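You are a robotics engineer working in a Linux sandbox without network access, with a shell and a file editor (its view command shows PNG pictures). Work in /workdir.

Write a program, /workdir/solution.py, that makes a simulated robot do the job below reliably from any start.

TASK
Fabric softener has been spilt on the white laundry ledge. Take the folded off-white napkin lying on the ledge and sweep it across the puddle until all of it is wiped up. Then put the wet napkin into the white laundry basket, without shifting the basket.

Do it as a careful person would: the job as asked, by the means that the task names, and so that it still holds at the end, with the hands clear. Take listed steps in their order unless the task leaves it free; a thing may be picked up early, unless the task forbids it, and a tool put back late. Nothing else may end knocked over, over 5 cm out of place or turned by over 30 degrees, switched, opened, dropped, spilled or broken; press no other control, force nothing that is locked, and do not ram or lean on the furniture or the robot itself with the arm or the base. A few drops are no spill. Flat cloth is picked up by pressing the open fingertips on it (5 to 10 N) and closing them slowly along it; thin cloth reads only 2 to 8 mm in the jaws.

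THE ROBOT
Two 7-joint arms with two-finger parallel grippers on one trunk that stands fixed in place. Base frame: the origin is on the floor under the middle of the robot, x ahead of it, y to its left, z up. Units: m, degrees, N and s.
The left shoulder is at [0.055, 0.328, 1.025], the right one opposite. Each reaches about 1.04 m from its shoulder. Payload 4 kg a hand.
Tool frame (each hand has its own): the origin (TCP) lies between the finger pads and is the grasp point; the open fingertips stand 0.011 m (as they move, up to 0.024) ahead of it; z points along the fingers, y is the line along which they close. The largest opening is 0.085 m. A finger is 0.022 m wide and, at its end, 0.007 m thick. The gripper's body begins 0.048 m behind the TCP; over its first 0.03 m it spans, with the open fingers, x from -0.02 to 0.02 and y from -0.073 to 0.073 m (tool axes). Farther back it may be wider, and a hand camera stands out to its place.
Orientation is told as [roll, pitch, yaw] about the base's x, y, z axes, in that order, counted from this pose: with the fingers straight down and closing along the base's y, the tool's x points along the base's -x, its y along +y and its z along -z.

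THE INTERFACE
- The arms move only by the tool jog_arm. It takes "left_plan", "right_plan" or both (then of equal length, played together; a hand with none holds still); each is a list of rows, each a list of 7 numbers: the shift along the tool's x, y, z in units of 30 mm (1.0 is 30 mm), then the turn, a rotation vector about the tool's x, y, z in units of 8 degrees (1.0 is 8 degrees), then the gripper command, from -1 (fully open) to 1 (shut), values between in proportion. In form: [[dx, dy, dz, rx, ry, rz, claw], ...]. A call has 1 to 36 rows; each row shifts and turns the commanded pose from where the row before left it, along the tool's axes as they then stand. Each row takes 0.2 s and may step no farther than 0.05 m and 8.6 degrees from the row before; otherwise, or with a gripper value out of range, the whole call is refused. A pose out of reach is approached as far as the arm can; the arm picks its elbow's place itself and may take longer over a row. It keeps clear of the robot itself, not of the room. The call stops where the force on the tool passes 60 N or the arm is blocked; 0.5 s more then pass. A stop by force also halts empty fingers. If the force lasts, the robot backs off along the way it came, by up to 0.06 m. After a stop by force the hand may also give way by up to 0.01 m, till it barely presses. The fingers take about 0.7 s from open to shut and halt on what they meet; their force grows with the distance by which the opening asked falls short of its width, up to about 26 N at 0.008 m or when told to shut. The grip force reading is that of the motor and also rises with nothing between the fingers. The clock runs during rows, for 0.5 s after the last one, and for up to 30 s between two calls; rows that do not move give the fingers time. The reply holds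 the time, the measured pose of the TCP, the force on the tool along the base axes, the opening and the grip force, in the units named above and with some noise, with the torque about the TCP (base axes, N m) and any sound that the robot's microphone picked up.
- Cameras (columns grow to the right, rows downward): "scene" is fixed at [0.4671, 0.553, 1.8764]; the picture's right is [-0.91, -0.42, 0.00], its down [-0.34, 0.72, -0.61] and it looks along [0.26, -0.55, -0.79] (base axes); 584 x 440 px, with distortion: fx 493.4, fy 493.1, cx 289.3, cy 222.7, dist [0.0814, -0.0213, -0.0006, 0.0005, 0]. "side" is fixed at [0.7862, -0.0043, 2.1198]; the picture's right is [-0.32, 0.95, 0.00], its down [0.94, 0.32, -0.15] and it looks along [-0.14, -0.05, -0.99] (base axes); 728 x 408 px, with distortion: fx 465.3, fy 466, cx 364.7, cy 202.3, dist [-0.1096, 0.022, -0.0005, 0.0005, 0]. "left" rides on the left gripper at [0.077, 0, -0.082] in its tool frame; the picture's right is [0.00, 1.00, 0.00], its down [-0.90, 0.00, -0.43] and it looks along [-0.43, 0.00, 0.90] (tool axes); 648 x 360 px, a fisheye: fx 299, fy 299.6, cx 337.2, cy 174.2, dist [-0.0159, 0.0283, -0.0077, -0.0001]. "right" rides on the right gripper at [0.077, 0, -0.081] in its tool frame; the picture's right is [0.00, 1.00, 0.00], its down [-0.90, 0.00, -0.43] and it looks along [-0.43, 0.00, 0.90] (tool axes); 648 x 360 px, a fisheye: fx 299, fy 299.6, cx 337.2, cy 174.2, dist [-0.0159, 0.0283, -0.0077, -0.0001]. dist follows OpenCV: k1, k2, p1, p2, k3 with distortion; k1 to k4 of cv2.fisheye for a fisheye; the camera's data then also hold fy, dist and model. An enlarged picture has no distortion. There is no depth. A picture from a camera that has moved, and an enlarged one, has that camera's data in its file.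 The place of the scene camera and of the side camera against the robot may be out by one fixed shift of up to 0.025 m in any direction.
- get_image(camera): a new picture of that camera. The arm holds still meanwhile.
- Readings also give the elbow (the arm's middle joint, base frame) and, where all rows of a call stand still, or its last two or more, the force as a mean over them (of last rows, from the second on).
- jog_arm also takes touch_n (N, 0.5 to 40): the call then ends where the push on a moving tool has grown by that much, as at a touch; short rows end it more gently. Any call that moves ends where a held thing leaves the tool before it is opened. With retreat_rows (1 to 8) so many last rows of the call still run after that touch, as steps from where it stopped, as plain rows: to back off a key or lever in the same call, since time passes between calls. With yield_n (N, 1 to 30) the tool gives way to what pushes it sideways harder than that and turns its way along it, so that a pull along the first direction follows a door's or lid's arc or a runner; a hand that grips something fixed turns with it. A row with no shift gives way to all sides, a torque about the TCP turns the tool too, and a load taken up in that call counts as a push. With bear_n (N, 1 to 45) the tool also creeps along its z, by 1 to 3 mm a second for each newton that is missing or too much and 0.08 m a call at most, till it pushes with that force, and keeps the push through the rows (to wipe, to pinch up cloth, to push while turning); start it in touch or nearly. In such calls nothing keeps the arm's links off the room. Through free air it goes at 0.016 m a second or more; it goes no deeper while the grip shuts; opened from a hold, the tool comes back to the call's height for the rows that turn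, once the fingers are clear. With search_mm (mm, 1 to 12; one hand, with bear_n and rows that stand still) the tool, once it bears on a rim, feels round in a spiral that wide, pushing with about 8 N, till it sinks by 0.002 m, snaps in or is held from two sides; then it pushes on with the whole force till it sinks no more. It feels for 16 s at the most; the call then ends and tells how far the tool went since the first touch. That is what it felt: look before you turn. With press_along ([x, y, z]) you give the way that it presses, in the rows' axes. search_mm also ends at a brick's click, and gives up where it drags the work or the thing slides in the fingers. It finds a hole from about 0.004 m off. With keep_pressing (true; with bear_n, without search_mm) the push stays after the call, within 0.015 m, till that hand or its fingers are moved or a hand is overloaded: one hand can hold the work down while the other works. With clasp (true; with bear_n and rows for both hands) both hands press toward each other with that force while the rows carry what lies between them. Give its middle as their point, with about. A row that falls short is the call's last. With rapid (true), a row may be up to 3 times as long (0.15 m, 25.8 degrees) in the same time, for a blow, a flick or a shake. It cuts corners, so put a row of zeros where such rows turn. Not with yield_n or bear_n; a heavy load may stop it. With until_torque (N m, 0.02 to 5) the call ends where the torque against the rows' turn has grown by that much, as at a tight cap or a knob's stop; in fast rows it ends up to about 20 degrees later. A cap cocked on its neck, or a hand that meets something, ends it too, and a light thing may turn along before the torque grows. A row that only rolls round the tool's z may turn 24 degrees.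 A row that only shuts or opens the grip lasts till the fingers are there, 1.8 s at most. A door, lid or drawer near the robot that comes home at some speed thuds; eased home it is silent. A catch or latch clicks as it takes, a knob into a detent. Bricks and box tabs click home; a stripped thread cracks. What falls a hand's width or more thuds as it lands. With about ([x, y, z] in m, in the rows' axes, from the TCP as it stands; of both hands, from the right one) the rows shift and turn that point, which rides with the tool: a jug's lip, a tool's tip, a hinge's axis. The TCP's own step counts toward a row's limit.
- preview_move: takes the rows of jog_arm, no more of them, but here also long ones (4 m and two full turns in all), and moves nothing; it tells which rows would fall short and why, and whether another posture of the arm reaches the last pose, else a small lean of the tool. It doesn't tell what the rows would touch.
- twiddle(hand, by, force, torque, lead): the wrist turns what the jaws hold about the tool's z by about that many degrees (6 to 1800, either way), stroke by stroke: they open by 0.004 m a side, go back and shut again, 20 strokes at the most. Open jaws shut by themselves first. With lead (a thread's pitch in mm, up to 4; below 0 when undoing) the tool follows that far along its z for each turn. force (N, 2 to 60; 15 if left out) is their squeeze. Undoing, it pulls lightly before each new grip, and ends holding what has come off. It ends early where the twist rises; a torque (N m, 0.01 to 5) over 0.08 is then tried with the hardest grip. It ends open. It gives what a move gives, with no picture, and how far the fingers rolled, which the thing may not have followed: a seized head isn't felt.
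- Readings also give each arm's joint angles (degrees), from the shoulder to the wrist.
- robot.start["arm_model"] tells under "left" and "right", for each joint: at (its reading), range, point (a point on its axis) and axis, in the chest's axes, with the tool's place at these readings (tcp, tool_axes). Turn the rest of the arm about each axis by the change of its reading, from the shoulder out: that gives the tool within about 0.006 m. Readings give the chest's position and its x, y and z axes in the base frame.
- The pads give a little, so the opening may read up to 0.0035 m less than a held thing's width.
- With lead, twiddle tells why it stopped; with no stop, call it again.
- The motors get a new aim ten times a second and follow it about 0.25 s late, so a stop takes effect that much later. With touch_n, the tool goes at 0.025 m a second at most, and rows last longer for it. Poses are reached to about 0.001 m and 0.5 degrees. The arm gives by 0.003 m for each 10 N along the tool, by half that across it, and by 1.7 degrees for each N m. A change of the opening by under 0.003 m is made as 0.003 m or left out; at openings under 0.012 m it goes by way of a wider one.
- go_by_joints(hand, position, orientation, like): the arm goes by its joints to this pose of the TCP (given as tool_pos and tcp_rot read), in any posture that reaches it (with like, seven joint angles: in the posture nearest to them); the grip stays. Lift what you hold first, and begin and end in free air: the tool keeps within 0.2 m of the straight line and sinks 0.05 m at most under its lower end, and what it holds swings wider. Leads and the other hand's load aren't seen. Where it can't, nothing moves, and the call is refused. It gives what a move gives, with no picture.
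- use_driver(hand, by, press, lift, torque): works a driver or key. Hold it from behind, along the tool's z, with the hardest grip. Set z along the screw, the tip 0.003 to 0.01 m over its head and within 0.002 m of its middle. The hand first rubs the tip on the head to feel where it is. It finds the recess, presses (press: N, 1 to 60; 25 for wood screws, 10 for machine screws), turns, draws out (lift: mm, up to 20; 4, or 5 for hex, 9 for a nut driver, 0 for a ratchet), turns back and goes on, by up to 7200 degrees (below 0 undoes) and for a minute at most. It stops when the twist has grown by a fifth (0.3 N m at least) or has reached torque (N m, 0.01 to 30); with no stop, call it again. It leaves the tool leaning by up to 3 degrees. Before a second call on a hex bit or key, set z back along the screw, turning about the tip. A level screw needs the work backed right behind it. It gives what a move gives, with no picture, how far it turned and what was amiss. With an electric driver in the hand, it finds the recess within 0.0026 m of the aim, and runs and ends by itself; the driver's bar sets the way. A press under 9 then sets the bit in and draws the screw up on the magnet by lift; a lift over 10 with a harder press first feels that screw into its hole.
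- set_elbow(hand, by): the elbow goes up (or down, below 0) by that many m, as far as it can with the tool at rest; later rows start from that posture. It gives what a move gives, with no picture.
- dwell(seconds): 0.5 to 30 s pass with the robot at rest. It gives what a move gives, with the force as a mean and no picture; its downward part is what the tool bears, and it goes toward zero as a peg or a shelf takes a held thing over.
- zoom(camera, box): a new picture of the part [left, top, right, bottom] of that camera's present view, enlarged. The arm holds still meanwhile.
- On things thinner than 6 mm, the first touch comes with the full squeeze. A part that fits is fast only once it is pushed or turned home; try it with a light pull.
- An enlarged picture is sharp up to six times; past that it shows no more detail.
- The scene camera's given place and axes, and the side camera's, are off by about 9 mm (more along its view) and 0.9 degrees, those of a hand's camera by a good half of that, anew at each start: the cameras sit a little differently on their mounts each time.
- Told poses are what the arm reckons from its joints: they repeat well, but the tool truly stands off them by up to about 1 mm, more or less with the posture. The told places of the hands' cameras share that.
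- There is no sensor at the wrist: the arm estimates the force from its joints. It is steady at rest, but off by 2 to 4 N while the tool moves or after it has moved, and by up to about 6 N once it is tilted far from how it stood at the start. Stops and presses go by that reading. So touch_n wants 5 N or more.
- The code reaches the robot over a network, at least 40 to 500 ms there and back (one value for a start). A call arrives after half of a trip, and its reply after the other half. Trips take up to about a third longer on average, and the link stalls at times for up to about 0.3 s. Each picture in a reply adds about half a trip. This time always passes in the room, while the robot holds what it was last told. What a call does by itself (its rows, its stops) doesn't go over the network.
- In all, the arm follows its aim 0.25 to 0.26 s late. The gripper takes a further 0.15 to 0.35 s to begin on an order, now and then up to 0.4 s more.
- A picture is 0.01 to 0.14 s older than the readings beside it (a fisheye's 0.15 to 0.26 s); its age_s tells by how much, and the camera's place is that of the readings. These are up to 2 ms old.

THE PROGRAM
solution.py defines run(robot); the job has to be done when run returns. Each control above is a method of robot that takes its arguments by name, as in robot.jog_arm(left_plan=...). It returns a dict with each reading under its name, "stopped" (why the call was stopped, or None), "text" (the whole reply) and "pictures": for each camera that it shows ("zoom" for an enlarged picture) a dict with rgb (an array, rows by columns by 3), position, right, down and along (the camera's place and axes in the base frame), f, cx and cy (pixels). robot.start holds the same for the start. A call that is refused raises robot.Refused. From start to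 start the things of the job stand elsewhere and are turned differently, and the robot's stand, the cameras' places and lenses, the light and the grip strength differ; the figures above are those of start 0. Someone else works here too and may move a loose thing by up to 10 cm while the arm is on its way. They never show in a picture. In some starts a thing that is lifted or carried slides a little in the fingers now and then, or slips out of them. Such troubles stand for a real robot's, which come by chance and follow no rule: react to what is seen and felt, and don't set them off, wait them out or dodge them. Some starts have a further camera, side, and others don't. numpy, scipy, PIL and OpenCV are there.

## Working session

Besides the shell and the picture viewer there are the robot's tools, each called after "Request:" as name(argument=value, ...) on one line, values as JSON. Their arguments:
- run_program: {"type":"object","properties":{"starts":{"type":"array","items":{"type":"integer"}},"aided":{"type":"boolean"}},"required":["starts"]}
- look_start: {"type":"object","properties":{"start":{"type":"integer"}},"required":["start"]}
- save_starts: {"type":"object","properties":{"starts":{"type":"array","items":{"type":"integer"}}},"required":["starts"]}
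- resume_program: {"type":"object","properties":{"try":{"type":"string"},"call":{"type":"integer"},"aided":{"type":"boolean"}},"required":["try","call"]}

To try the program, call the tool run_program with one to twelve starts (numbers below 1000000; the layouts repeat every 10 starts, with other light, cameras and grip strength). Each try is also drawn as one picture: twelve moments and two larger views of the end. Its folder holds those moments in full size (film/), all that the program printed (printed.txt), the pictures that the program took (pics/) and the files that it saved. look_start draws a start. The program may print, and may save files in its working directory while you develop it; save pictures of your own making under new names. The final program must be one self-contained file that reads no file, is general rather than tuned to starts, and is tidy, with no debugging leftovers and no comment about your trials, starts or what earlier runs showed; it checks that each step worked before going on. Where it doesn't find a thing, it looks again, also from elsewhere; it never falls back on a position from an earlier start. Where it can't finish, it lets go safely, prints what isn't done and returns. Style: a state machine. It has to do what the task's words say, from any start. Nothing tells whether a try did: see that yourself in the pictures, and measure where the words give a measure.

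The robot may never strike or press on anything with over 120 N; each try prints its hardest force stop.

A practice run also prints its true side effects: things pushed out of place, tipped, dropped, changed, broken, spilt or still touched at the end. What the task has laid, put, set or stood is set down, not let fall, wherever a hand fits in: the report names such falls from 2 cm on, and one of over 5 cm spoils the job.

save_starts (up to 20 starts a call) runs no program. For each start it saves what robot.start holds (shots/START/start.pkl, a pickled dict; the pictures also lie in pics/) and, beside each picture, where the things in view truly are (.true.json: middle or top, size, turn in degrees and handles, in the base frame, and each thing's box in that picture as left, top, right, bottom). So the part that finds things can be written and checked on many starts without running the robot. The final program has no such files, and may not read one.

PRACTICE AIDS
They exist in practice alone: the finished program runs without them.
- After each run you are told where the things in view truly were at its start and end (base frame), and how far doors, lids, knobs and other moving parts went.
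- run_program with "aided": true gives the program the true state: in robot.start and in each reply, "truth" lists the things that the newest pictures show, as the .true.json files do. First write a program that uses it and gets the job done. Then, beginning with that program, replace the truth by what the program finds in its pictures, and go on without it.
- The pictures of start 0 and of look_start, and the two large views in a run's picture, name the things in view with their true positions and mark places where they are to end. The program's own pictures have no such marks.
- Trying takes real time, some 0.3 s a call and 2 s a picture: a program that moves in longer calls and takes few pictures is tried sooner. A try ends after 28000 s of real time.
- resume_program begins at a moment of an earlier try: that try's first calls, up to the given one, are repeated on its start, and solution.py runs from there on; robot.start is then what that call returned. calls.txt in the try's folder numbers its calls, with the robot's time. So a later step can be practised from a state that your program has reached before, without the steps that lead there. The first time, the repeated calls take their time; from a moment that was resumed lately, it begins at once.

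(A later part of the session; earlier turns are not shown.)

Request:
run_program(starts=[45,40,41,42,43,44,47,48], aided=true)

```text
start 45: the program ran to its end; ended at 173 s after 81 calls; force stops 0; side effects: none; picture: runs/015_start45/film.png
truly, at the start (base frame, m): folded napkin middle [0.848, -0.259, 0.907], turned -94.0 degrees; white laundry basket top [0.885, 0.135, 0.937], turned -90.0 degrees; washer program button middle [0.539, 0.281, 0.888], slid to -0.0 (shut 0.0, open 0.003); washer water level button middle [0.539, 0.226, 0.888], slid to -0.0 (shut 0.0, open 0.003); washer start button middle [0.539, 0.04, 0.888], slid to -0.0 (shut 0.0, open 0.003); washer power button middle [0.539, -0.015, 0.888], slid to -0.0 (shut 0.0, open 0.003)
truly, at the end (base frame, m): folded napkin middle [0.869, 0.172, 0.944], turned -90.0 degrees; white laundry basket top [0.885, 0.135, 0.937], turned -90.0 degrees; folded jute bag middle [0.864, -0.921, 1.114], turned -90.0 degrees; dryer heat dial middle [0.778, -0.598, 1.486], turned to 0.0 degrees (shut -50.0, open 50.0); paisley shopping bag middle [0.93, -0.889, 1.095], turned -90.0 degrees; folded jute bag middle [0.924, -0.921, 1.121], turned -90.0 degrees; dryer timer dial middle [0.778, -0.521, 1.486], turned to 0.0 degrees (shut 0.0, open 240.0); washer program button middle [0.539, 0.281, 0.888], slid to -0.0 (shut 0.0, open 0.003); folded jute bag middle [0.984, -0.921, 1.109], turned -90.0 degrees; washer water level button middle [0.539, 0.226, 0.888], slid to -0.0 (shut 0.0, open 0.003)
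truly, parts that move: washer program button slides from 0 (shut) to 3 (open) mm: -0 at the start, -0 to -0 on the way, -0 at the end; washer water level button slides from 0 (shut) to 3 (open) mm: -0 at the start, -0 to -0 on the way, -0 at the end; washer start button slides from 0 (shut) to 3 (open) mm: -0 at the start, -0 to -0 on the way, -0 at the end; washer power button slides from 0 (shut) to 3 (open) mm: -0 at the start, -0 to -0 on the way, -0 at the end; dryer timer dial turns from 0 (shut) to 240 (open) degrees: 0 at the start, 0 to 0 on the way, 0 at the end; washing machine lid turns from 0 (shut) to 100 (open) degrees: -0 at the start, -0 to -0 on the way, -0 at the end; cold washing machine tap turns from 0 (shut) to 180 (open) degrees: 180 at the start, 180 to 180 on the way, 180 at the end; dryer heat dial turns from -50 (shut) to 50 (open) degrees: 0 at the start, 0 to 0 on the way, 0 at the end
Done: the puddle is wiped up and the napkin lies in the basket.

start 40: the program ran to its end; ended at 163 s after 73 calls; force stops 0; side effects: none; picture: runs/015_start40/film.png
truly, at the start (base frame, m): folded napkin middle [0.726, -0.221, 0.907], turned -101.0 degrees; white laundry basket top [0.835, 0.185, 0.937], turned -90.0 degrees; washer program button middle [0.489, 0.331, 0.888], slid to -0.0 (shut 0.0, open 0.003); washer water level button middle [0.489, 0.276, 0.888], slid to -0.0 (shut 0.0, open 0.003); washer start button middle [0.489, 0.09, 0.888], slid to -0.0 (shut 0.0, open 0.003); washer power button middle [0.489, 0.035, 0.888], slid to -0.0 (shut 0.0, open 0.003)
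truly, at the end (base frame, m): folded napkin middle [0.809, 0.195, 0.944], turned -92.0 degrees; white laundry basket top [0.835, 0.185, 0.937], turned -90.0 degrees; folded jute bag middle [0.814, -0.871, 1.114], turned -90.0 degrees; dryer heat dial middle [0.728, -0.548, 1.486], turned to 0.0 degrees (shut -50.0, open 50.0); paisley shopping bag middle [0.88, -0.839, 1.095], turned -90.0 degrees; folded jute bag middle [0.874, -0.871, 1.121], turned -90.0 degrees; right switch on the ledge power point middle [0.7, -0.983, 1.099], turned to -10.0 degrees (shut -10.0, open 10.0); dryer timer dial middle [0.728, -0.471, 1.486], turned to 0.0 degrees (shut 0.0, open 240.0); washer program button middle [0.489, 0.331, 0.888], slid to -0.0 (shut 0.0, open 0.003); washer water level button middle [0.489, 0.276, 0.888], slid to -0.0 (shut 0.0, open 0.003); folded jute bag middle [0.934, -0.871, 1.109], turned -90.0 degrees
truly, parts that move: washer program button slides from 0 (shut) to 3 (open) mm: -0 at the start, -0 to -0 on the way, -0 at the end; washer water level button slides from 0 (shut) to 3 (open) mm: -0 at the start, -0 to -0 on the way, -0 at the end; washer start button slides from 0 (shut) to 3 (open) mm: -0 at the start, -0 to -0 on the way, -0 at the end; washer power button slides from 0 (shut) to 3 (open) mm: -0 at the start, -0 to -0 on the way, -0 at the end; dryer timer dial turns from 0 (shut) to 240 (open) degrees: 0 at the start, 0 to 0 on the way, 0 at the end; dryer heat dial turns from -50 (shut) to 50 (open) degrees: 0 at the start, 0 to 0 on the way, 0 at the end; washing machine lid turns from 0 (shut) to 100 (open) degrees: -0 at the start, -0 to -0 on the way, -0 at the end; hot washing machine tap turns from 0 (shut) to 180 (open) degrees: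 180 at the start, 180 to 180 on the way, 180 at the end
Done: the puddle is wiped up and the napkin lies in the basket.

start 41: the program ran to its end; ended at 171 s after 73 calls; force stops 0; side effects: none; picture: runs/015_start41/film.png
truly, at the start (base frame, m): folded napkin middle [0.741, -0.206, 0.907], turned -5.0 degrees; white laundry basket top [0.835, 0.235, 0.937], turned -90.0 degrees; washer water level button middle [0.489, 0.326, 0.888], slid to -0.0 (shut 0.0, open 0.003); washer program button middle [0.489, 0.381, 0.888], slid to -0.0 (shut 0.0, open 0.003); washer start button middle [0.489, 0.14, 0.888], slid to -0.0 (shut 0.0, open 0.003); washer power button middle [0.489, 0.085, 0.888], slid to -0.0 (shut 0.0, open 0.003)
truly, at the end (base frame, m): folded napkin middle [0.812, 0.229, 0.944], turned -3.0 degrees; white laundry basket top [0.835, 0.235, 0.937], turned -90.0 degrees; dryer heat dial middle [0.728, -0.498, 1.486], turned to 0.0 degrees (shut -50.0, open 50.0); paisley shopping bag middle [0.88, -0.789, 1.095], turned -90.0 degrees; dryer timer dial middle [0.728, -0.421, 1.486], turned to 0.0 degrees (shut 0.0, open 240.0); right switch on the ledge power point middle [0.7, -0.933, 1.099], turned to -10.0 degrees (shut -10.0, open 10.0); washer water level button middle [0.489, 0.326, 0.888], slid to -0.0 (shut 0.0, open 0.003); washer program button middle [0.489, 0.381, 0.888], slid to -0.0 (shut 0.0, open 0.003)
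truly, parts that move: washer water level button slides from 0 (shut) to 3 (open) mm: -0 at the start, -0 to -0 on the way, -0 at the end; washer program button slides from 0 (shut) to 3 (open) mm: -0 at the start, -0 to -0 on the way, -0 at the end; washer start button slides from 0 (shut) to 3 (open) mm: -0 at the start, -0 to -0 on the way, -0 at the end; washer power button slides from 0 (shut) to 3 (open) mm: -0 at the start, -0 to -0 on the way, -0 at the end; dryer timer dial turns from 0 (shut) to 240 (open) degrees: 0 at the start, 0 to 0 on the way, 0 at the end; dryer heat dial turns from -50 (shut) to 50 (open) degrees: 0 at the start, 0 to 0 on the way, 0 at the end; washing machine lid turns from 0 (shut) to 100 (open) degrees: -0 at the start, -0 to -0 on the way, -0 at the end; hot washing machine tap turns from 0 (shut) to 180 (open) degrees: 180 at the start, 180 to 180 on the way, 180 at the end
Done: the puddle is wiped up and the napkin lies in the basket.

start 42: the program ran to its end; ended at 187 s after 81 calls; force stops 0; side effects: none; picture: runs/015_start42/film.png
truly, at the start (base frame, m): folded napkin middle [0.783, -0.319, 0.907], turned 83.0 degrees; white laundry basket top [0.835, 0.135, 0.937], turned -90.0 degrees; washer program button middle [0.489, 0.281, 0.888], slid to -0.0 (shut 0.0, open 0.003); washer water level button middle [0.489, 0.226, 0.888], slid to -0.0 (shut 0.0, open 0.003); washer start button middle [0.489, 0.04, 0.888], slid to -0.0 (shut 0.0, open 0.003); washer power button middle [0.489, -0.015, 0.888], slid to -0.0 (shut 0.0, open 0.003)
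truly, at the end (base frame, m): folded napkin middle [0.809, 0.137, 0.944], turned 89.0 degrees; white laundry basket top [0.835, 0.135, 0.937], turned -90.0 degrees; folded jute bag middle [0.814, -0.921, 1.114], turned -90.0 degrees; dryer heat dial middle [0.728, -0.598, 1.486], turned to 0.0 degrees (shut -50.0, open 50.0); paisley shopping bag middle [0.88, -0.889, 1.095], turned -90.0 degrees; folded jute bag middle [0.874, -0.921, 1.121], turned -90.0 degrees; right switch on the ledge power point middle [0.7, -1.033, 1.099], turned to -10.0 degrees (shut -10.0, open 10.0); dryer timer dial middle [0.728, -0.521, 1.486], turned to 0.0 degrees (shut 0.0, open 240.0); washer program button middle [0.489, 0.281, 0.888], slid to -0.0 (shut 0.0, open 0.003); folded jute bag middle [0.934, -0.921, 1.109], turned -90.0 degrees; washer water level button middle [0.489, 0.226, 0.888], slid to -0.0 (shut 0.0, open 0.003)
truly, parts that move: washer program button slides from 0 (shut) to 3 (open) mm: -0 at the start, -0 to -0 on the way, -0 at the end; washer water level button slides from 0 (shut) to 3 (open) mm: -0 at the start, -0 to -0 on the way, -0 at the end; washer start button slides from 0 (shut) to 3 (open) mm: -0 at the start, -0 to -0 on the way, -0 at the end; washer power button slides from 0 (shut) to 3 (open) mm: -0 at the start, -0 to -0 on the way, -0 at the end; dryer timer dial turns from 0 (shut) to 240 (open) degrees: 0 at the start, 0 to 0 on the way, 0 at the end; dryer heat dial turns from -50 (shut) to 50 (open) degrees: 0 at the start, 0 to 0 on the way, 0 at the end; washing machine lid turns from 0 (shut) to 100 (open) degrees: -0 at the start, -0 to -0 on the way, -0 at the end; hot washing machine tap turns from 0 (shut) to 180 (open) degrees: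 180 at the start, 180 to 180 on the way, 180 at the end
Done: the puddle is wiped up and the napkin lies in the basket.

start 43: the program ran to its end; ended at 169 s after 81 calls; force stops 0; side effects: none; picture: runs/015_start43/film.png
truly, at the start (base frame, m): folded napkin middle [0.752, -0.303, 0.907], turned -25.0 degrees; white laundry basket top [0.835, 0.135, 0.937], turned -90.0 degrees; washer program button middle [0.489, 0.281, 0.888], slid to -0.0 (shut 0.0, open 0.003); washer water level button middle [0.489, 0.226, 0.888], slid to -0.0 (shut 0.0, open 0.003); washer start button middle [0.489, 0.04, 0.888], slid to -0.0 (shut 0.0, open 0.003); washer power button middle [0.489, -0.015, 0.888], slid to -0.0 (shut 0.0, open 0.003)
truly, at the end (base frame, m): folded napkin middle [0.812, 0.131, 0.944], turned -2.0 degrees; white laundry basket top [0.835, 0.135, 0.937], turned -90.0 degrees; folded jute bag middle [0.814, -0.921, 1.114], turned -90.0 degrees; dryer heat dial middle [0.728, -0.598, 1.486], turned to 0.0 degrees (shut -50.0, open 50.0); paisley shopping bag middle [0.88, -0.889, 1.095], turned -90.0 degrees; dryer timer dial middle [0.728, -0.521, 1.486], turned to 0.0 degrees (shut 0.0, open 240.0); right switch on the ledge power point middle [0.7, -1.033, 1.099], turned to -10.0 degrees (shut -10.0, open 10.0); washer program button middle [0.489, 0.281, 0.888], slid to -0.0 (shut 0.0, open 0.003)
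truly, parts that move: washer program button slides from 0 (shut) to 3 (open) mm: -0 at the start, -0 to -0 on the way, -0 at the end; washer water level button slides from 0 (shut) to 3 (open) mm: -0 at the start, -0 to -0 on the way, -0 at the end; washer start button slides from 0 (shut) to 3 (open) mm: -0 at the start, -0 to -0 on the way, -0 at the end; washer power button slides from 0 (shut) to 3 (open) mm: -0 at the start, -0 to -0 on the way, -0 at the end; dryer timer dial turns from 0 (shut) to 240 (open) degrees: 0 at the start, 0 to 0 on the way, 0 at the end; dryer heat dial turns from -50 (shut) to 50 (open) degrees: 0 at the start, 0 to 0 on the way, 0 at the end; washing machine lid turns from 0 (shut) to 100 (open) degrees: -0 at the start, -0 to -0 on the way, -0 at the end; hot washing machine tap turns from 0 (shut) to 180 (open) degrees: 180 at the start, 180 to 180 on the way, 180 at the end
Done: the puddle is wiped up and the napkin lies in the basket.

start 44: the program ran to its end; ended at 174 s after 81 calls; force stops 0; side effects: none; picture: runs/015_start44/film.png
truly, at the start (base frame, m): folded napkin middle [0.757, -0.254, 0.907], turned 84.0 degrees; white laundry basket top [0.835, 0.185, 0.937], turned -90.0 degrees; washer program button middle [0.489, 0.331, 0.888], slid to -0.0 (shut 0.0, open 0.003); washer water level button middle [0.489, 0.276, 0.888], slid to -0.0 (shut 0.0, open 0.003); washer start button middle [0.489, 0.09, 0.888], slid to -0.0 (shut 0.0, open 0.003); washer power button middle [0.489, 0.035, 0.888], slid to -0.0 (shut 0.0, open 0.003)
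truly, at the end (base frame, m): folded napkin middle [0.816, 0.18, 0.944], turned 83.0 degrees; white laundry basket top [0.835, 0.185, 0.937], turned -90.0 degrees; folded jute bag middle [0.814, -0.871, 1.114], turned -90.0 degrees; dryer heat dial middle [0.728, -0.548, 1.486], turned to 0.0 degrees (shut -50.0, open 50.0); paisley shopping bag middle [0.88, -0.839, 1.095], turned -90.0 degrees; folded jute bag middle [0.874, -0.871, 1.121], turned -90.0 degrees; dryer timer dial middle [0.728, -0.471, 1.486], turned to 0.0 degrees (shut 0.0, open 240.0); washer program button middle [0.489, 0.331, 0.888], slid to -0.0 (shut 0.0, open 0.003); washer water level button middle [0.489, 0.276, 0.888], slid to -0.0 (shut 0.0, open 0.003); folded jute bag middle [0.934, -0.871, 1.109], turned -90.0 degrees
truly, parts that move: washer program button slides from 0 (shut) to 3 (open) mm: -0 at the start, -0 to -0 on the way, -0 at the end; washer water level button slides from 0 (shut) to 3 (open) mm: -0 at the start, -0 to -0 on the way, -0 at the end; washer start button slides from 0 (shut) to 3 (open) mm: -0 at the start, -0 to -0 on the way, -0 at the end; washer power button slides from 0 (shut) to 3 (open) mm: -0 at the start, -0 to -0 on the way, -0 at the end; dryer timer dial turns from 0 (shut) to 240 (open) degrees: 0 at the start, 0 to 0 on the way, 0 at the end; dryer heat dial turns from -50 (shut) to 50 (open) degrees: 0 at the start, 0 to 0 on the way, 0 at the end; washing machine lid turns from 0 (shut) to 100 (open) degrees: -0 at the start, -0 to -0 on the way, -0 at the end; hot washing machine tap turns from 0 (shut) to 180 (open) degrees: 180 at the start, 180 to 180 on the way, 180 at the end
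Done: the puddle is wiped up and the napkin lies in the basket.

start 47: the program ran to its end; ended at 176 s after 73 calls; force stops 0; side effects: none; picture: runs/015_start47/film.png
truly, at the start (base frame, m): folded napkin middle [0.794, -0.194, 0.907], turned -179.0 degrees; white laundry basket top [0.835, 0.285, 0.937], turned -90.0 degrees; washer water level button middle [0.489, 0.376, 0.888], slid to -0.0 (shut 0.0, open 0.003); washer program button middle [0.489, 0.431, 0.888], slid to -0.0 (shut 0.0, open 0.003); washer start button middle [0.489, 0.19, 0.888], slid to -0.0 (shut 0.0, open 0.003); washer power button middle [0.489, 0.135, 0.888], slid to -0.0 (shut 0.0, open 0.003)
truly, at the end (base frame, m): folded napkin middle [0.813, 0.279, 0.944], turned 176.0 degrees; white laundry basket top [0.835, 0.285, 0.937], turned -90.0 degrees; dryer heat dial middle [0.728, -0.448, 1.486], turned to 0.0 degrees (shut -50.0, open 50.0); paisley shopping bag middle [0.88, -0.739, 1.095], turned -90.0 degrees; dryer timer dial middle [0.728, -0.371, 1.486], turned to 0.0 degrees (shut 0.0, open 240.0); right switch on the ledge power point middle [0.7, -0.883, 1.099], turned to -10.0 degrees (shut -10.0, open 10.0); washer water level button middle [0.489, 0.376, 0.888], slid to -0.0 (shut 0.0, open 0.003); washer program button middle [0.489, 0.431, 0.888], slid to -0.0 (shut 0.0, open 0.003); washer start button middle [0.489, 0.19, 0.888], slid to -0.0 (shut 0.0, open 0.003)
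truly, parts that move: washer water level button slides from 0 (shut) to 3 (open) mm: -0 at the start, -0 to -0 on the way, -0 at the end; washer program button slides from 0 (shut) to 3 (open) mm: -0 at the start, -0 to -0 on the way, -0 at the end; washer start button slides from 0 (shut) to 3 (open) mm: -0 at the start, -0 to -0 on the way, -0 at the end; washer power button slides from 0 (shut) to 3 (open) mm: -0 at the start, -0 to -0 on the way, -0 at the end; dryer timer dial turns from 0 (shut) to 240 (open) degrees: 0 at the start, 0 to 0 on the way, 0 at the end; dryer heat dial turns from -50 (shut) to 50 (open) degrees: 0 at the start, 0 to 0 on the way, 0 at the end; washing machine lid turns from 0 (shut) to 100 (open) degrees: -0 at the start, -0 to -0 on the way, -0 at the end; hot washing machine tap turns from 0 (shut) to 180 (open) degrees: 180 at the start, 180 to 180 on the way, 180 at the end
Setback in the step 'take': the right hand did not get where it was sent (out of reach)
Setback in the step 'take': the right hand did not get where it was sent (out of reach)
Done: the puddle is wiped up and the napkin lies in the basket.

start 48: the program ran to its end; ended at 163 s after 73 calls; force stops 0; side effects: none; picture: runs/015_start48/film.png
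truly, at the start (base frame, m): folded napkin middle [0.784, -0.204, 0.907], turned 164.0 degrees; white laundry basket top [0.885, 0.235, 0.937], turned -90.0 degrees; washer water level button middle [0.539, 0.326, 0.888], slid to -0.0 (shut 0.0, open 0.003); washer program button middle [0.539, 0.381, 0.888], slid to -0.0 (shut 0.0, open 0.003); washer start button middle [0.539, 0.14, 0.888], slid to -0.0 (shut 0.0, open 0.003); washer power button middle [0.539, 0.085, 0.888], slid to -0.0 (shut 0.0, open 0.003)
truly, at the end (base frame, m): folded napkin middle [0.865, 0.25, 0.944], turned -179.0 degrees; white laundry basket top [0.885, 0.235, 0.937], turned -90.0 degrees; folded jute bag middle [0.864, -0.821, 1.114], turned -90.0 degrees; dryer heat dial middle [0.778, -0.498, 1.486], turned to 0.0 degrees (shut -50.0, open 50.0); paisley shopping bag middle [0.93, -0.789, 1.095], turned -90.0 degrees; folded jute bag middle [0.924, -0.821, 1.121], turned -90.0 degrees; right switch on the ledge power point middle [0.75, -0.933, 1.099], turned to -10.0 degrees (shut -10.0, open 10.0); dryer timer dial middle [0.778, -0.421, 1.486], turned to 0.0 degrees (shut 0.0, open 240.0); washer water level button middle [0.539, 0.326, 0.888], slid to -0.0 (shut 0.0, open 0.003); washer program button middle [0.539, 0.381, 0.888], slid to -0.0 (shut 0.0, open 0.003); folded jute bag middle [0.984, -0.821, 1.109], turned -90.0 degrees
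truly, parts that move: washer water level button slides from 0 (shut) to 3 (open) mm: -0 at the start, -0 to -0 on the way, -0 at the end; washer program button slides from 0 (shut) to 3 (open) mm: -0 at the start, -0 to -0 on the way, -0 at the end; washer start button slides from 0 (shut) to 3 (open) mm: -0 at the start, -0 to -0 on the way, -0 at the end; washer power button slides from 0 (shut) to 3 (open) mm: -0 at the start, -0 to -0 on the way, -0 at the end; dryer timer dial turns from 0 (shut) to 240 (open) degrees: 0 at the start, 0 to 0 on the way, 0 at the end; dryer heat dial turns from -50 (shut) to 50 (open) degrees: 0 at the start, 0 to 0 on the way, 0 at the end; washing machine lid turns from 0 (shut) to 100 (open) degrees: -0 at the start, -0 to -0 on the way, -0 at the end; hot washing machine tap turns from 0 (shut) to 180 (open) degrees: 180 at the start, 180 to 180 on the way, 180 at the end
Done: the puddle is wiped up and the napkin lies in the basket.
```

```bash
cd /workdir && python3 dev/stat.py 015
```

```text
015_start40 P s sl s T SW s W s sl s B F C D V .
    L3692/2249 L3668/2231 e+9 L0/583 L0/225 e+10 (71 75) room 0.035 T-0.004 in:(1.000 0.792 0.766 0.169)
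    grip t99 t99 s100 s99 c65 c65 c65 c66 c66 s65 s67 s66 Emin r [ 0.03 -0.65  1.18] l max y 0.49
015_start41 P s sl s T SW s W s sl s B F C D V .
    L3791/2109 L3800/2098 e-1 L0/761 L0/236 e-2 (70 72) room 0.035 T-0.002 in:(1.000 0.990 0.808 0.171)
    grip t97 t97 s97 s96 c73 c72 c72 c73 s73 s73 s73 Emin r [ 0.03 -0.61  1.18] l max y 0.49
015_start42 P s sl s T SW s W s sl s B F C D V .
    L3536/2021 L2469/1815 e+2 L0/551 L0/227 e+4 (67 73) room 0.035 T-0.002 in:(1.000 0.960 0.818 0.171)
    grip t99 t99 s99 s99 c70 c70 c70 c70 s69 s70 s71 Emin r [ 0.03 -0.7   1.18] l max y 0.35
015_start43 P s sl s T SW s W s sl s B F C D V .
    L3625/2091 L3593/1961 e+2 L74/734 L0/245 e+2 (77 79) room 0.035 T-0.004 in:(1.000 1.000 0.864 0.171)
    grip t96 s95 s95 c69 c68 c69 c68 s68 s68 s68 Emin r [ 0.03 -0.73  1.11] l max y 0.34
015_start44 P s sl s T SW s W s sl s B F C D V .
    L3921/1550 L3611/1639 e-2 L0/419 L0/0 e-2 (70 72) room 0.035 T0.005 in:(1.000 1.000 0.837 0.173)
    grip t97 t97 s96 s96 c64 c64 c64 c70 s77 s75 s77 Emin r [ 0.03 -0.64  1.19] l max y 0.49
015_start45 P s sl s T SW s W s sl s B F C D V .
    L3852/1723 None:slide L3777/1712 e+9 L65/426 L0/144 e+10 (75 75) room 0.025 T-0.005 in:(0.997 1.000 0.802 0.175)
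    grip t100 t100 s99 s99 c68 c68 c68 c68 s69 s69 s68 Emin r [ 0.03 -0.72  1.13] l max y 0.34
015_start47 P s sl s T !R s T !R s W s sl s B F C D V .
    L3760/1813 L3751/2145 SHORT:take L3771/2078 SHORT:take L3767/2097 L0/227 e-1 (71 71) room 0.035 T0.005 in:(1.000 1.000 0.836 0.173)
    grip c68 c69 c69 c68 s68 s77 s76 Emin r [ 0.03 -0.71  1.06] l max y 0.39
015_start48 P s sl s T SW s W s sl s B F C D V .
    L3656/1439 L3631/1321 e+2 L171/320 L0/0 e+2 (73 75) room 0.032 T-0.001 in:(1.000 0.990 0.801 0.168)
    grip t93 t93 s94 s94 c70 c70 c70 c71 c70 s71 s70 s70 Emin r [ 0.03 -0.73  0.82] l max y 0.37
```

```bash
cd /workdir; cat runs/015_start47/log.txt | head -120; wc -l dev/parts/*.py
```

```text
  l 0.0 [0.373 0.336 1.13 ] [0 0 0] F [0 0 0] w 0.0851 q [-106  -15  -83   90  -14   92 -157] E [0.08 0.22 1.43] 
       TRUE [0.794, -0.194, 0.907] 1.000 0
  r 0.0 [ 0.374 -0.335  1.13 ] [0 0 0] F [0 0 0] w 0.0851 q [-110  -22  -76   90  -22   95 -148] E [ 0.11 -0.17  1.41] 
== prepare
  r 8.3 [ 0.449 -0.33   1.18 ] [  0  20 180] F [1 2 0] w 0.0851 q [-15  -4 -13  89  -2  75   2] E [ 0.03 -0.33  1.44] 
  l 17.3 [0.45 0.33 1.3 ] [  0  40 180] F [2 3 1] w 0.0851 q [ -4 -14  -2  85  -2  70   2] E [-0.04  0.33  1.43] 
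== survey
  r 19.5 [ 0.601 -0.33   1.16 ] [  0  31 180] F [0 2 2] w 0.0851 q [-11  10 -14  83   4  57  -3] E [ 0.13 -0.35  1.44] 
    pic 1
    napkin (0.795,-0.189,0.0) (1.007 1.000 0.766 0.170)
    liquid 3760 film 1813 noise 0.282
    miss [ 0.084 -0.03 ] [ 0.657 -0.008] -0.269
== slide
  r 22.7 [ 0.76  -0.188  1.019] [   0   30 -170] F [0 2 1] w 0.0851 q [  5  38 -13  66  13  48  -9] E [ 0.32 -0.31  1.36] 
    pic 2
    napkin (0.794,-0.191,1.0) (0.931 0.999 0.693 0.171)
  r 24.9 [ 0.781 -0.189  0.942] [   0   30 -170] F [1 2 1] w 0.0851 q [  6  44 -11  69  14  38 -11] E [ 0.35 -0.31  1.33] 
  r 27.0 [ 0.781 -0.189  0.929] [   0   30 -170] F [0 1 2] w 0.0851 q [  6  45 -11  70  15  36 -11] E [ 0.35 -0.31  1.32] STOP ght hand): the force on the tool changed by as much as 
    pic 3
    napkin (0.791,-0.191,0.5) (0.671 0.999 0.535 0.173)
  r 30.6 [ 0.698 -0.153  0.927] [  0  30 170] F [2 2 9] w 0.0851 q [ 28  38   9  84  18  34 -44] E [ 0.29 -0.21  1.36] 
       TRUE [0.712, -0.164, 0.906] -18.000 0
  r 32.0 [ 0.697 -0.153  0.981] [  0  30 170] F [2 3 0] w 0.0851 q [ 27  34   8  79  16  42 -42] E [ 0.27 -0.23  1.37] 
       TRUE [0.712, -0.164, 0.907] -18.000 0
== survey
  r 34.2 [ 0.606 -0.248  1.15 ] [  0  31 180] F [2 1 0] w 0.0851 q [ 13  11   1  83   7  56 -14] E [ 0.14 -0.32  1.44] 
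    pic 4
    napkin (0.714,-0.158,-18.5) (1.000 1.000 0.830 0.172)
    liquid 3751 film 2145 noise 0.275
    miss [0.001 0.001] [ 0.66  -0.008] -0.690
== take
  r 36.9 [ 0.536 -0.277  1.06 ] [   0   45 -170] F [0 2 1] w 0.0851 q [  5  -1   2 123 -19  14  24] E [ 0.05 -0.34  1.45] 
  r 41.8 [ 0.549 -0.247  0.995] [-80  15 122] F [1 0 0] w 0.0304 q [ -58   59  -63  145 -158   54  152] E [ 0.24 -0.64  1.25]  right hand out of reach, approached as far as the arm can: row 12 (row 12: joint 4 at its end (1 is at the shoulder); short by 0.006 m and 6.0 degrees
== recover
  r 43.6 [ 0.547 -0.247  1.065] [-80  15 122] F [ 1 -2  2] w 0.0304 q [ -68   52  -82  142 -172   40  153] E [ 0.17 -0.64  1.29] 
  r 46.6 [ 0.536 -0.277  1.061] [   0   45 -169] F [0 1 2] w 0.0304 q [ -77   13  -90  121 -138  -17  147] E [ 0.07 -0.42  1.44] 
  l 47.6 [0.45 0.33 1.3 ] [  0  40 180] F [2 1 1] w 0.0851 q [ -4 -14  -2  85  -2  70   2] E [-0.04  0.33  1.43] 
== survey
  r 49.5 [ 0.608 -0.248  1.15 ] [  0  31 180] F [2 2 1] w 0.0851 q [ -33   23  -68   81 -140  -64  142] E [ 0.19 -0.42  1.41] 
    pic 5
    napkin (0.713,-0.158,-18.0) (1.000 1.000 0.838 0.172)
    liquid 3771 film 2078 noise 0.291
    miss [0.002 0.001] [ 0.658 -0.008] -0.493
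== take
  r 51.8 [ 0.535 -0.278  1.06 ] [   0   45 -170] F [1 1 2] w 0.0851 q [ -75   20  -95  122 -118  -24  128] E [ 0.08 -0.47  1.42] 
  r 56.8 [ 0.551 -0.247  0.989] [-82  11 121] F [1 0 2] w 0.0297 q [-63  86 -83 145  -1 -52   8] E [ 0.24 -0.71  1.06]  right hand out of reach, approached as far as the arm can: row 13 (row 13: joint 4 at its end (1 is at the shoulder); short by 0.007 m and 7.0 degrees
== recover
  r 58.6 [ 0.547 -0.25   1.06 ] [-83  11 121] F [2 0 1] w 0.0297 q [-67  69 -90 144  -7 -44  -6] E [ 0.2  -0.69  1.18] 
  r 62.0 [ 0.537 -0.276  1.059] [   0   45 -170] F [1 2 0] w 0.0297 q [-71   4 -76 121  -3  13   9] E [ 0.06 -0.36  1.44] 
  l 63.0 [0.45  0.33  1.301] [   0   40 -180] F [2 0 3] w 0.0851 q [ -4 -15  -2  85  -2  69   2] E [-0.05  0.33  1.43] 
== survey
  r 64.8 [ 0.605 -0.248  1.15 ] [  0  31 180] F [1 3 0] w 0.0851 q [-18  15 -39  82  22  58 -25] E [ 0.15 -0.37  1.43] 
    pic 6
    napkin (0.713,-0.158,-18.0) (1.000 1.000 0.840 0.172)
    liquid 3767 film 2097 noise 0.261
== wipe
  r 68.2 [ 0.693 -0.157  1.021] [  0  30 172] F [1 2 1] w 0.0851 q [  7  34 -27  76  40  53 -54] E [ 0.29 -0.31  1.38] 
    pic 7
    napkin (0.712,-0.161,-17.5) (0.929 0.999 0.712 0.171)
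  r 70.4 [ 0.713 -0.158  0.941] [  0  30 171] F [1 2 2] w 0.0851 q [  8  40 -24  79  46  44 -60] E [ 0.33 -0.3   1.35] 
  r 72.6 [ 0.713 -0.157  0.928] [  0  30 171] F [0 3 4] w 0.0851 q [  9  41 -22  81  47  42 -62] E [ 0.33 -0.29  1.34] STOP ght hand): the force on the tool changed by as much as 
       TRUE [0.712, -0.164, 0.906] -18.000 0
    pic 8
    napkin (0.713,-0.160,-20.0) (0.609 1.000 0.510 0.171)
  r 81.2 [ 0.788 -0.447  0.927] [   0   30 -171] F [ 0 -1  8] w 0.0856 q [-33  53 -43  66  34  43   1] E [ 0.34 -0.52  1.28] 
       TRUE [0.779, -0.447, 0.906] -8.000 0
  r 89.2 [ 0.791 -0.277  0.927] [   0   30 -171] F [2 2 7] w 0.0856 q [-12  48 -32  70  33  39 -16] E [ 0.36 -0.4   1.31] 
       TRUE [0.783, -0.279, 0.906] -9.000 0
  r 97.2 [ 0.746 -0.278  0.927] [   0   30 -171] F [1 0 9] w 0.0856 q [-12  42 -27  81  29  33 -16] E [ 0.33 -0.4   1.34] 
       TRUE [0.74, -0.282, 0.906] -9.000 0
  r 100.2 [ 0.747 -0.145  0.927] [   0   30 -171] F [-1  2 10] w 0.0856 q [  6  44 -20  75  31  36 -29] E [ 0.35 -0.3   1.33] 
       TRUE [0.742, -0.154, 0.906] -9.000 0
  r 101.6 [ 0.748 -0.145  0.981] [   0   30 -171] F [1 1 1] w 0.0851 q [  5  41 -22  70  28  45 -25] E [ 0.33 -0.31  1.34] 
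       TRUE [0.742, -0.154, 0.907] -9.000 0
== survey
  r 103.8 [ 0.605 -0.249  1.15 ] [  0  31 180] F [0 1 2] w 0.0851 q [ -7  13 -25  82  16  57 -21] E [ 0.15 -0.35  1.44] 
    pic 9
    napkin (0.744,-0.147,-9.0) (1.000 1.000 0.855 0.171)
    liquid 0 film 227 noise 0.216
    zone seen 0.924
    miss [0.055 0.072] [ 0.657 -0.009] -0.462
== slide
  r 106.5 [ 0.732 -0.146  1.02 ] [   0   30 -174] F [2 1 0] w 0.0851 q [  6  37 -22  70  28  48 -29] E [ 0.31 -0.31  1.36] 
    pic 10
    napkin (0.742,-0.149,-9.0) (0.916 0.999 0.683 0.171)
  r 109.5 [ 0.751 -0.148  0.94 ] [   0   30 -174] F [1 1 2] w 0.0851 q [  7  43 -19  73  30  39 -32] E [ 0.34 -0.3   1.33] 
  r 111.4 [ 0.751 -0.147  0.928] [   0   30 -174] F [0 1 4] w 0.0851 q [  8  44 -18  74  31  37 -33] E [ 0.35 -0.3   1.33] STOP ght hand): the force on the tool changed by as much as 
       TRUE [0.742, -0.154, 0.906] -9.000 0
    pic 11
    napkin (0.741,-0.150,-9.0) (0.539 1.000 0.533 0.172)
  r 114.5 [ 0.696 -0.22   0.927] [  0  30 175] F [3 4 6] w 0.0856 q [  8  35 -10  89  32  31 -44] E [ 0.3  -0.3   1.37] 
       TRUE [0.688, -0.223, 0.906] -20.000 0
  r 116.1 [ 0.695 -0.22   0.983] [  0  30 175] F [1 1 0] w 0.0851 q [  6  31 -14  85  28  39 -39] E [ 0.28 -0.31  1.38] 
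       TRUE [0.687, -0.223, 0.907] -20.000 0
== survey
  r 118.1 [ 0.606 -0.247  1.149] [  0  31 180] F [1 2 2] w 0.0851 q [ -4  12 -20  82  15  57 -20] E [ 0.15 -0.34  1.44] 
    pic 12
    napkin (0.688,-0.218,-21.0) (1.000 1.000 0.881 0.171)
    miss [-0.001  0.001] [ 0.659 -0.008] -0.641
== locate_basket
  l 120.8 [0.613 0.289 1.36 ] [   0   54 -180] F [2 0 1] w 0.0851 q [ -2   1 -10  71   8  55  -9] E [0.07 0.34 1.45] 
    pic 13
  l 125.4 [0.671 0.236 1.319] [-57   0  75] F [2 0 1] w 0.0851 q [ -9   7 -15  75 -10  42 104] E [0.11 0.34 1.44] 
    pic 14
    basket (0.821,0.286,-0.2) (0.832,0.283,1.2) [-0.     0.002  0.012  0.007  0.003 -0.015] (321 356)
== fetch
  r 128.5 [ 0.603 -0.508  1.151] [  0  31 180] F [1 2 2] w 0.0851 q [-38  16 -18  77  -7  59  24] E [ 0.15 -0.4   1.43] 
  l 131.9 [ 0.547 -0.158  1.255] [-75   0  69] F [4 1 2] w 0.0851 q [68 18  9 88 84 37 -7] E [0.12 0.21 1.42] 
  l 135.2 [ 0.546 -0.166  0.907] [-90   0  69] F [2 0 1] w 0.0297 q [ 63  63   1 107 138  82 -84] E [ 0.23 -0.    1.22] 
  l 136.9 [ 0.615 -0.189  0.907] [-90   0  69] F [2 0 3] w 0.0297 q [ 58  65   3  96 142  73 -80] E [0.26 0.01 1.2 ] 
  l 139.4 [ 0.63  -0.195  0.907] [-90   0  69] F [1 0 2] w 0.0297 q [ 58  65   3  93 142  70 -79] E [0.27 0.01 1.2 ] STOP ft hand): the force on the tool changed by as much as w
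    edge error [-0.001  0.    -0.   ]
  l 140.6 [ 0.625 -0.194  0.908] [-90   0  69] F [4 1 1] w 0.0297 q [ 58  66   3  93 142  72 -79] E [0.27 0.01 1.2 ] 
  l 142.3 [ 0.626 -0.193  0.907] [-90   0  69] F [4 0 2] w 0.0103 q [ 58  66   3  93 142  72 -79] E [0.27 0.01 1.2 ] 
    pic 15
    napkin (0.691,-0.216,-20.5) (1.000 0.955 0.832 0.172)
    seen in hand (0.691,-0.216,-20.5) (0.688,-0.218,-21.0) [-0.001  0.    -0.   ]
== carry
  l 144.1 [ 0.625 -0.193  0.947] [-90   0  69] F [ 3 -1  1] w 0.0103 q [ 58  60   3  95 142  69 -77] E [0.26 0.02 1.23] 
       TRUE [0.687, -0.223, 0.947] -20.000 0
   89 dev/parts/a_head.py
  352 dev/parts/b_see.py
   68 dev/parts/c_plan.py
  117 dev/parts/d_arm.py
  353 dev/parts/e_job.py
   35 dev/parts/f_dbg.py
 1014 total
```

```bash
cd /workdir; cat dev/parts/a_head.py dev/parts/d_arm.py
```

```text
"""Wipe the spilt softener off the ledge with the folded napkin, then lay the napkin in the basket.

The napkin is a stiff flat pad, so it is slid to the ledge's front edge and taken by its faces.
The right hand takes it, sweeps it across the puddle and wipes with it until the ledge looks dry.
The left hand then takes it and sets it down on the basket's floor.
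Units are metres, degrees and newtons; places are in the base frame.
"""
from collections import namedtuple
from itertools import product

import cv2
import numpy as np
from scipy import ndimage, optimize, signal
from scipy.spatial.transform import Rotation

# Sizes of the furniture and the things; their places are measured at run time.
LEDGE_HEIGHT = 0.90
LEDGE_FREE_DEPTH = 0.235                   # the strip before the things that stand on the ledge
LEDGE_FREE_LENGTH = 0.62
NAPKIN_SIDE = 0.164
NAPKIN_THICKNESS = 0.014
BASKET_FLOOR_HEIGHT = 0.938
BASKET_RIM_HEIGHT = 1.17
BASKET_FLOOR = np.array([0.120, 0.206])    # half-axes of the basket's rounded outlines
BASKET_MOUTH = np.array([0.173, 0.267])
BASKET_LIP = np.array([0.1906, 0.2833])
BASKET_SLOTS = np.array([0.166, 0.2587])   # where the slots end, under the solid top band
BASKET_SLOTS_HEIGHT = 1.138
BASKET_ROUNDNESS = 2.41

# The robot.
LEFT_SHOULDER = np.array([0.055, 0.328, 1.025])
ARM_REACH = 0.735                          # from the shoulder to the wrist
WRIST_TO_TOOL = 0.3095
FULL_OPENING = 0.085
FINGERS_DOWN = np.diag([-1.0, 1.0, -1.0])
UP = np.array([0.0, 0.0, 1.0])

# How the work is done.
PRESS_FORCE = 8.0
TOUCH_FORCE = 6.0
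PRESS_TILT = 30.0
TAKE_OPENING = 0.03
RELEASE_OPENING = 0.05
NAPKIN_YAW = -20.0                         # offers the right hand a corner and the left hand a side
RIGHT_TAKE_PLACE = (0.055, -0.15)          # of the napkin's middle: (inward, leftward) on the ledge
LEFT_TAKE_PLACE = (0.033, -0.21)
SMEAR = 0.06                               # how far the napkin may push liquid beyond the puddle
CARRY_HEIGHT = BASKET_RIM_HEIGHT + 0.125
FREE_HEIGHT = BASKET_RIM_HEIGHT + 0.075
ENTRY_PITCH = 28.0
FEEL_FROM = 0.88                           # the part of the way into the basket that is made unfelt

Napkin = namedtuple("Napkin", "centre yaw")
Basket = namedtuple("Basket", "centre yaw")


# ---------------------------------------------------------------- geometry

def rotation(axes, angles):
    return Rotation.from_euler(axes, angles, degrees=True).as_matrix()


def direction(heading):
    return np.array([np.cos(np.radians(heading)), np.sin(np.radians(heading)), 0.0])


def leaning(tilt, heading=0.0):
    """Tool axes: fingers down, tilted toward the heading, side by side, with the camera on top."""
    return rotation("yz", [-tilt, heading]) @ np.diag([1.0, -1.0, -1.0])


def level(heading, pitch=0.0):
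    """Tool axes: fingers along the heading, pitched down, one over the other, camera on the right."""
    return rotation("yz", [pitch, heading]) @ np.array([[0.0, 0, 1], [-1, 0, 0], [0, -1, 0]])


def quarter(angle):
    """The turn within 45 degrees that leaves a square as this angle does."""
    return (angle + 45.0) % 90.0 - 45.0


def box_points(*sides):
    return np.array(list(product(*sides)), float)


def lifted(point, z):
    return np.array([point[0], point[1], z])



# ---------------------------------------------------------------- moving

class Setback(Exception):
    """A step did not work out."""


class Arm:
    """One arm, moved through poses (position, tool axes) in the base frame."""

    def __init__(self, robot, side):
        self.robot, self.side = robot, side
        self.opening = FULL_OPENING
        self.way_out = []       # the pose in free air from which the hand came down to the ledge
        self.way_back = []      # poses that lead back to where the held napkin was taken
        self._note(robot.start)

    def _note(self, reply):
        self.position = np.array(reply[f"{self.side}_tool_pos"], float)
        self.axes = rotation("xyz", reply[f"{self.side}_tcp_rot"]) @ FINGERS_DOWN
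        self.width = reply[f"{self.side}_grip_width"]
        self.stopped = reply.get("stopped")
        debug_reply(self, reply) #DBG

    @property
    def holds_napkin(self):
        return self.opening == 0 and 0.4 * NAPKIN_THICKNESS < self.width < 1.5 * NAPKIN_THICKNESS

    def _play(self, steps, **options):
        rows = [[*map(float, step), 1 - 2 * self.opening / FULL_OPENING] for step in steps]
        for first in range(0, len(rows), 36):
            self._note(self.robot.jog_arm(**{f"{self.side}_plan": rows[first:first + 36]}, **options))
            if self.stopped:
                break

    def _follow(self, poses, step, turn, **options):
        position, axes, steps = self.position, self.axes, []
        for goal, goal_axes in poses:
            twist = Rotation.from_matrix(axes.T @ goal_axes).as_rotvec(degrees=True)
            count = int(max(np.linalg.norm(goal - position) / step, np.linalg.norm(twist) / turn)) + 1
            for _ in range(count):
                steps.append([*(axes.T @ (goal - position) / count / 0.03), *(twist / count / 8)])
                axes = axes @ Rotation.from_rotvec(twist / count, degrees=True).as_matrix()
            position = goal
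        self._play(steps, **options)

    def _expect(self, position, axes):
        turn = np.degrees(Rotation.from_matrix(self.axes.T @ axes).magnitude())
        if np.linalg.norm(self.position - position) > 0.012 or turn > 5:
            raise Setback(f"the {self.side} hand did not get where it was sent ({self.stopped or 'out of reach'})")

    def move(self, *poses, step=0.035, turn=7.0):
        self._follow(poses, step, turn)
        self._expect(*poses[-1])

    def carry(self, *poses, step, turn=7.0):
        """Move with the napkin in the jaws, and make sure that it is still there."""
        self.way_back.insert(0, (self.position, self.axes))
        self._follow(poses, step, turn)
        if not self.holds_napkin:
            raise Setback(f"the napkin left the {self.side} hand")
        self._expect(*poses[-1])

    def lift_off(self, height):
        """Straight up from the napkin; parting from it may halt the first try."""
        pose = (self.position + height * UP, self.axes)
        self._follow([pose], 0.02, 7.0)
        if self.stopped:
            self.move(pose)

    def feel(self, position, step=0.004):
        """Creep toward a position; True where something was touched on the way."""
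        self._follow([(position, self.axes)], step, 7.0, touch_n=TOUCH_FORCE)
        return bool(self.stopped)

    def drag(self, *poses):
        """Move level through the poses while the fingertips keep pressing down."""
        poses = [(lifted(position, self.position[2]), axes) for position, axes in poses]
        self._follow(poses, 0.012, 2.0, bear_n=PRESS_FORCE, press_along=(self.axes.T @ -UP).tolist())
        self._expect(lifted(poses[-1][0], self.position[2]), poses[-1][1])

    def set_jaws(self, opening):
        self.opening = opening
        self._play(np.zeros((2, 6)))

    def take_posture(self, position, axes, joints):
        """Go to a pose in the posture nearest to these joint angles."""
        angles = Rotation.from_matrix(axes @ FINGERS_DOWN).as_euler("xyz", degrees=True)
        self._note(self.robot.go_by_joints(hand=self.side, position=position.tolist(),
                                           orientation=angles.tolist(), like=joints))
        self._expect(position, axes)

    def put_back(self):
        """Carry the napkin back the way it came."""
        while self.holds_napkin and self.way_back:
            self.move(self.way_back[0], step=0.02)
            self.way_back.pop(0)

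    def rise(self, step=0.035):
        """Take the empty hand up to free air, the way it came down."""
        way = [pose for pose in self.way_back if pose[0][2] > FREE_HEIGHT] + self.way_out
        if way and self.position[2] < FREE_HEIGHT:
            self.move(way[0], step=step)
        self.way_back, self.way_out = [], []

    def look_from(self, pose):
        """A view from this pose, or from as near to it as the arm reaches."""
        self._follow([pose], 0.035, 7.0)
        if self.stopped:
            raise Setback(f"the {self.side} hand was stopped ({self.stopped})")
        return self.look()

    def look(self, load=None):
        reply = self.robot.get_image(camera=self.side)
        debug_picture(self, reply, load) #DBG
        return View(reply["pictures"][self.side], self.position, self.axes, self.width, load)
```

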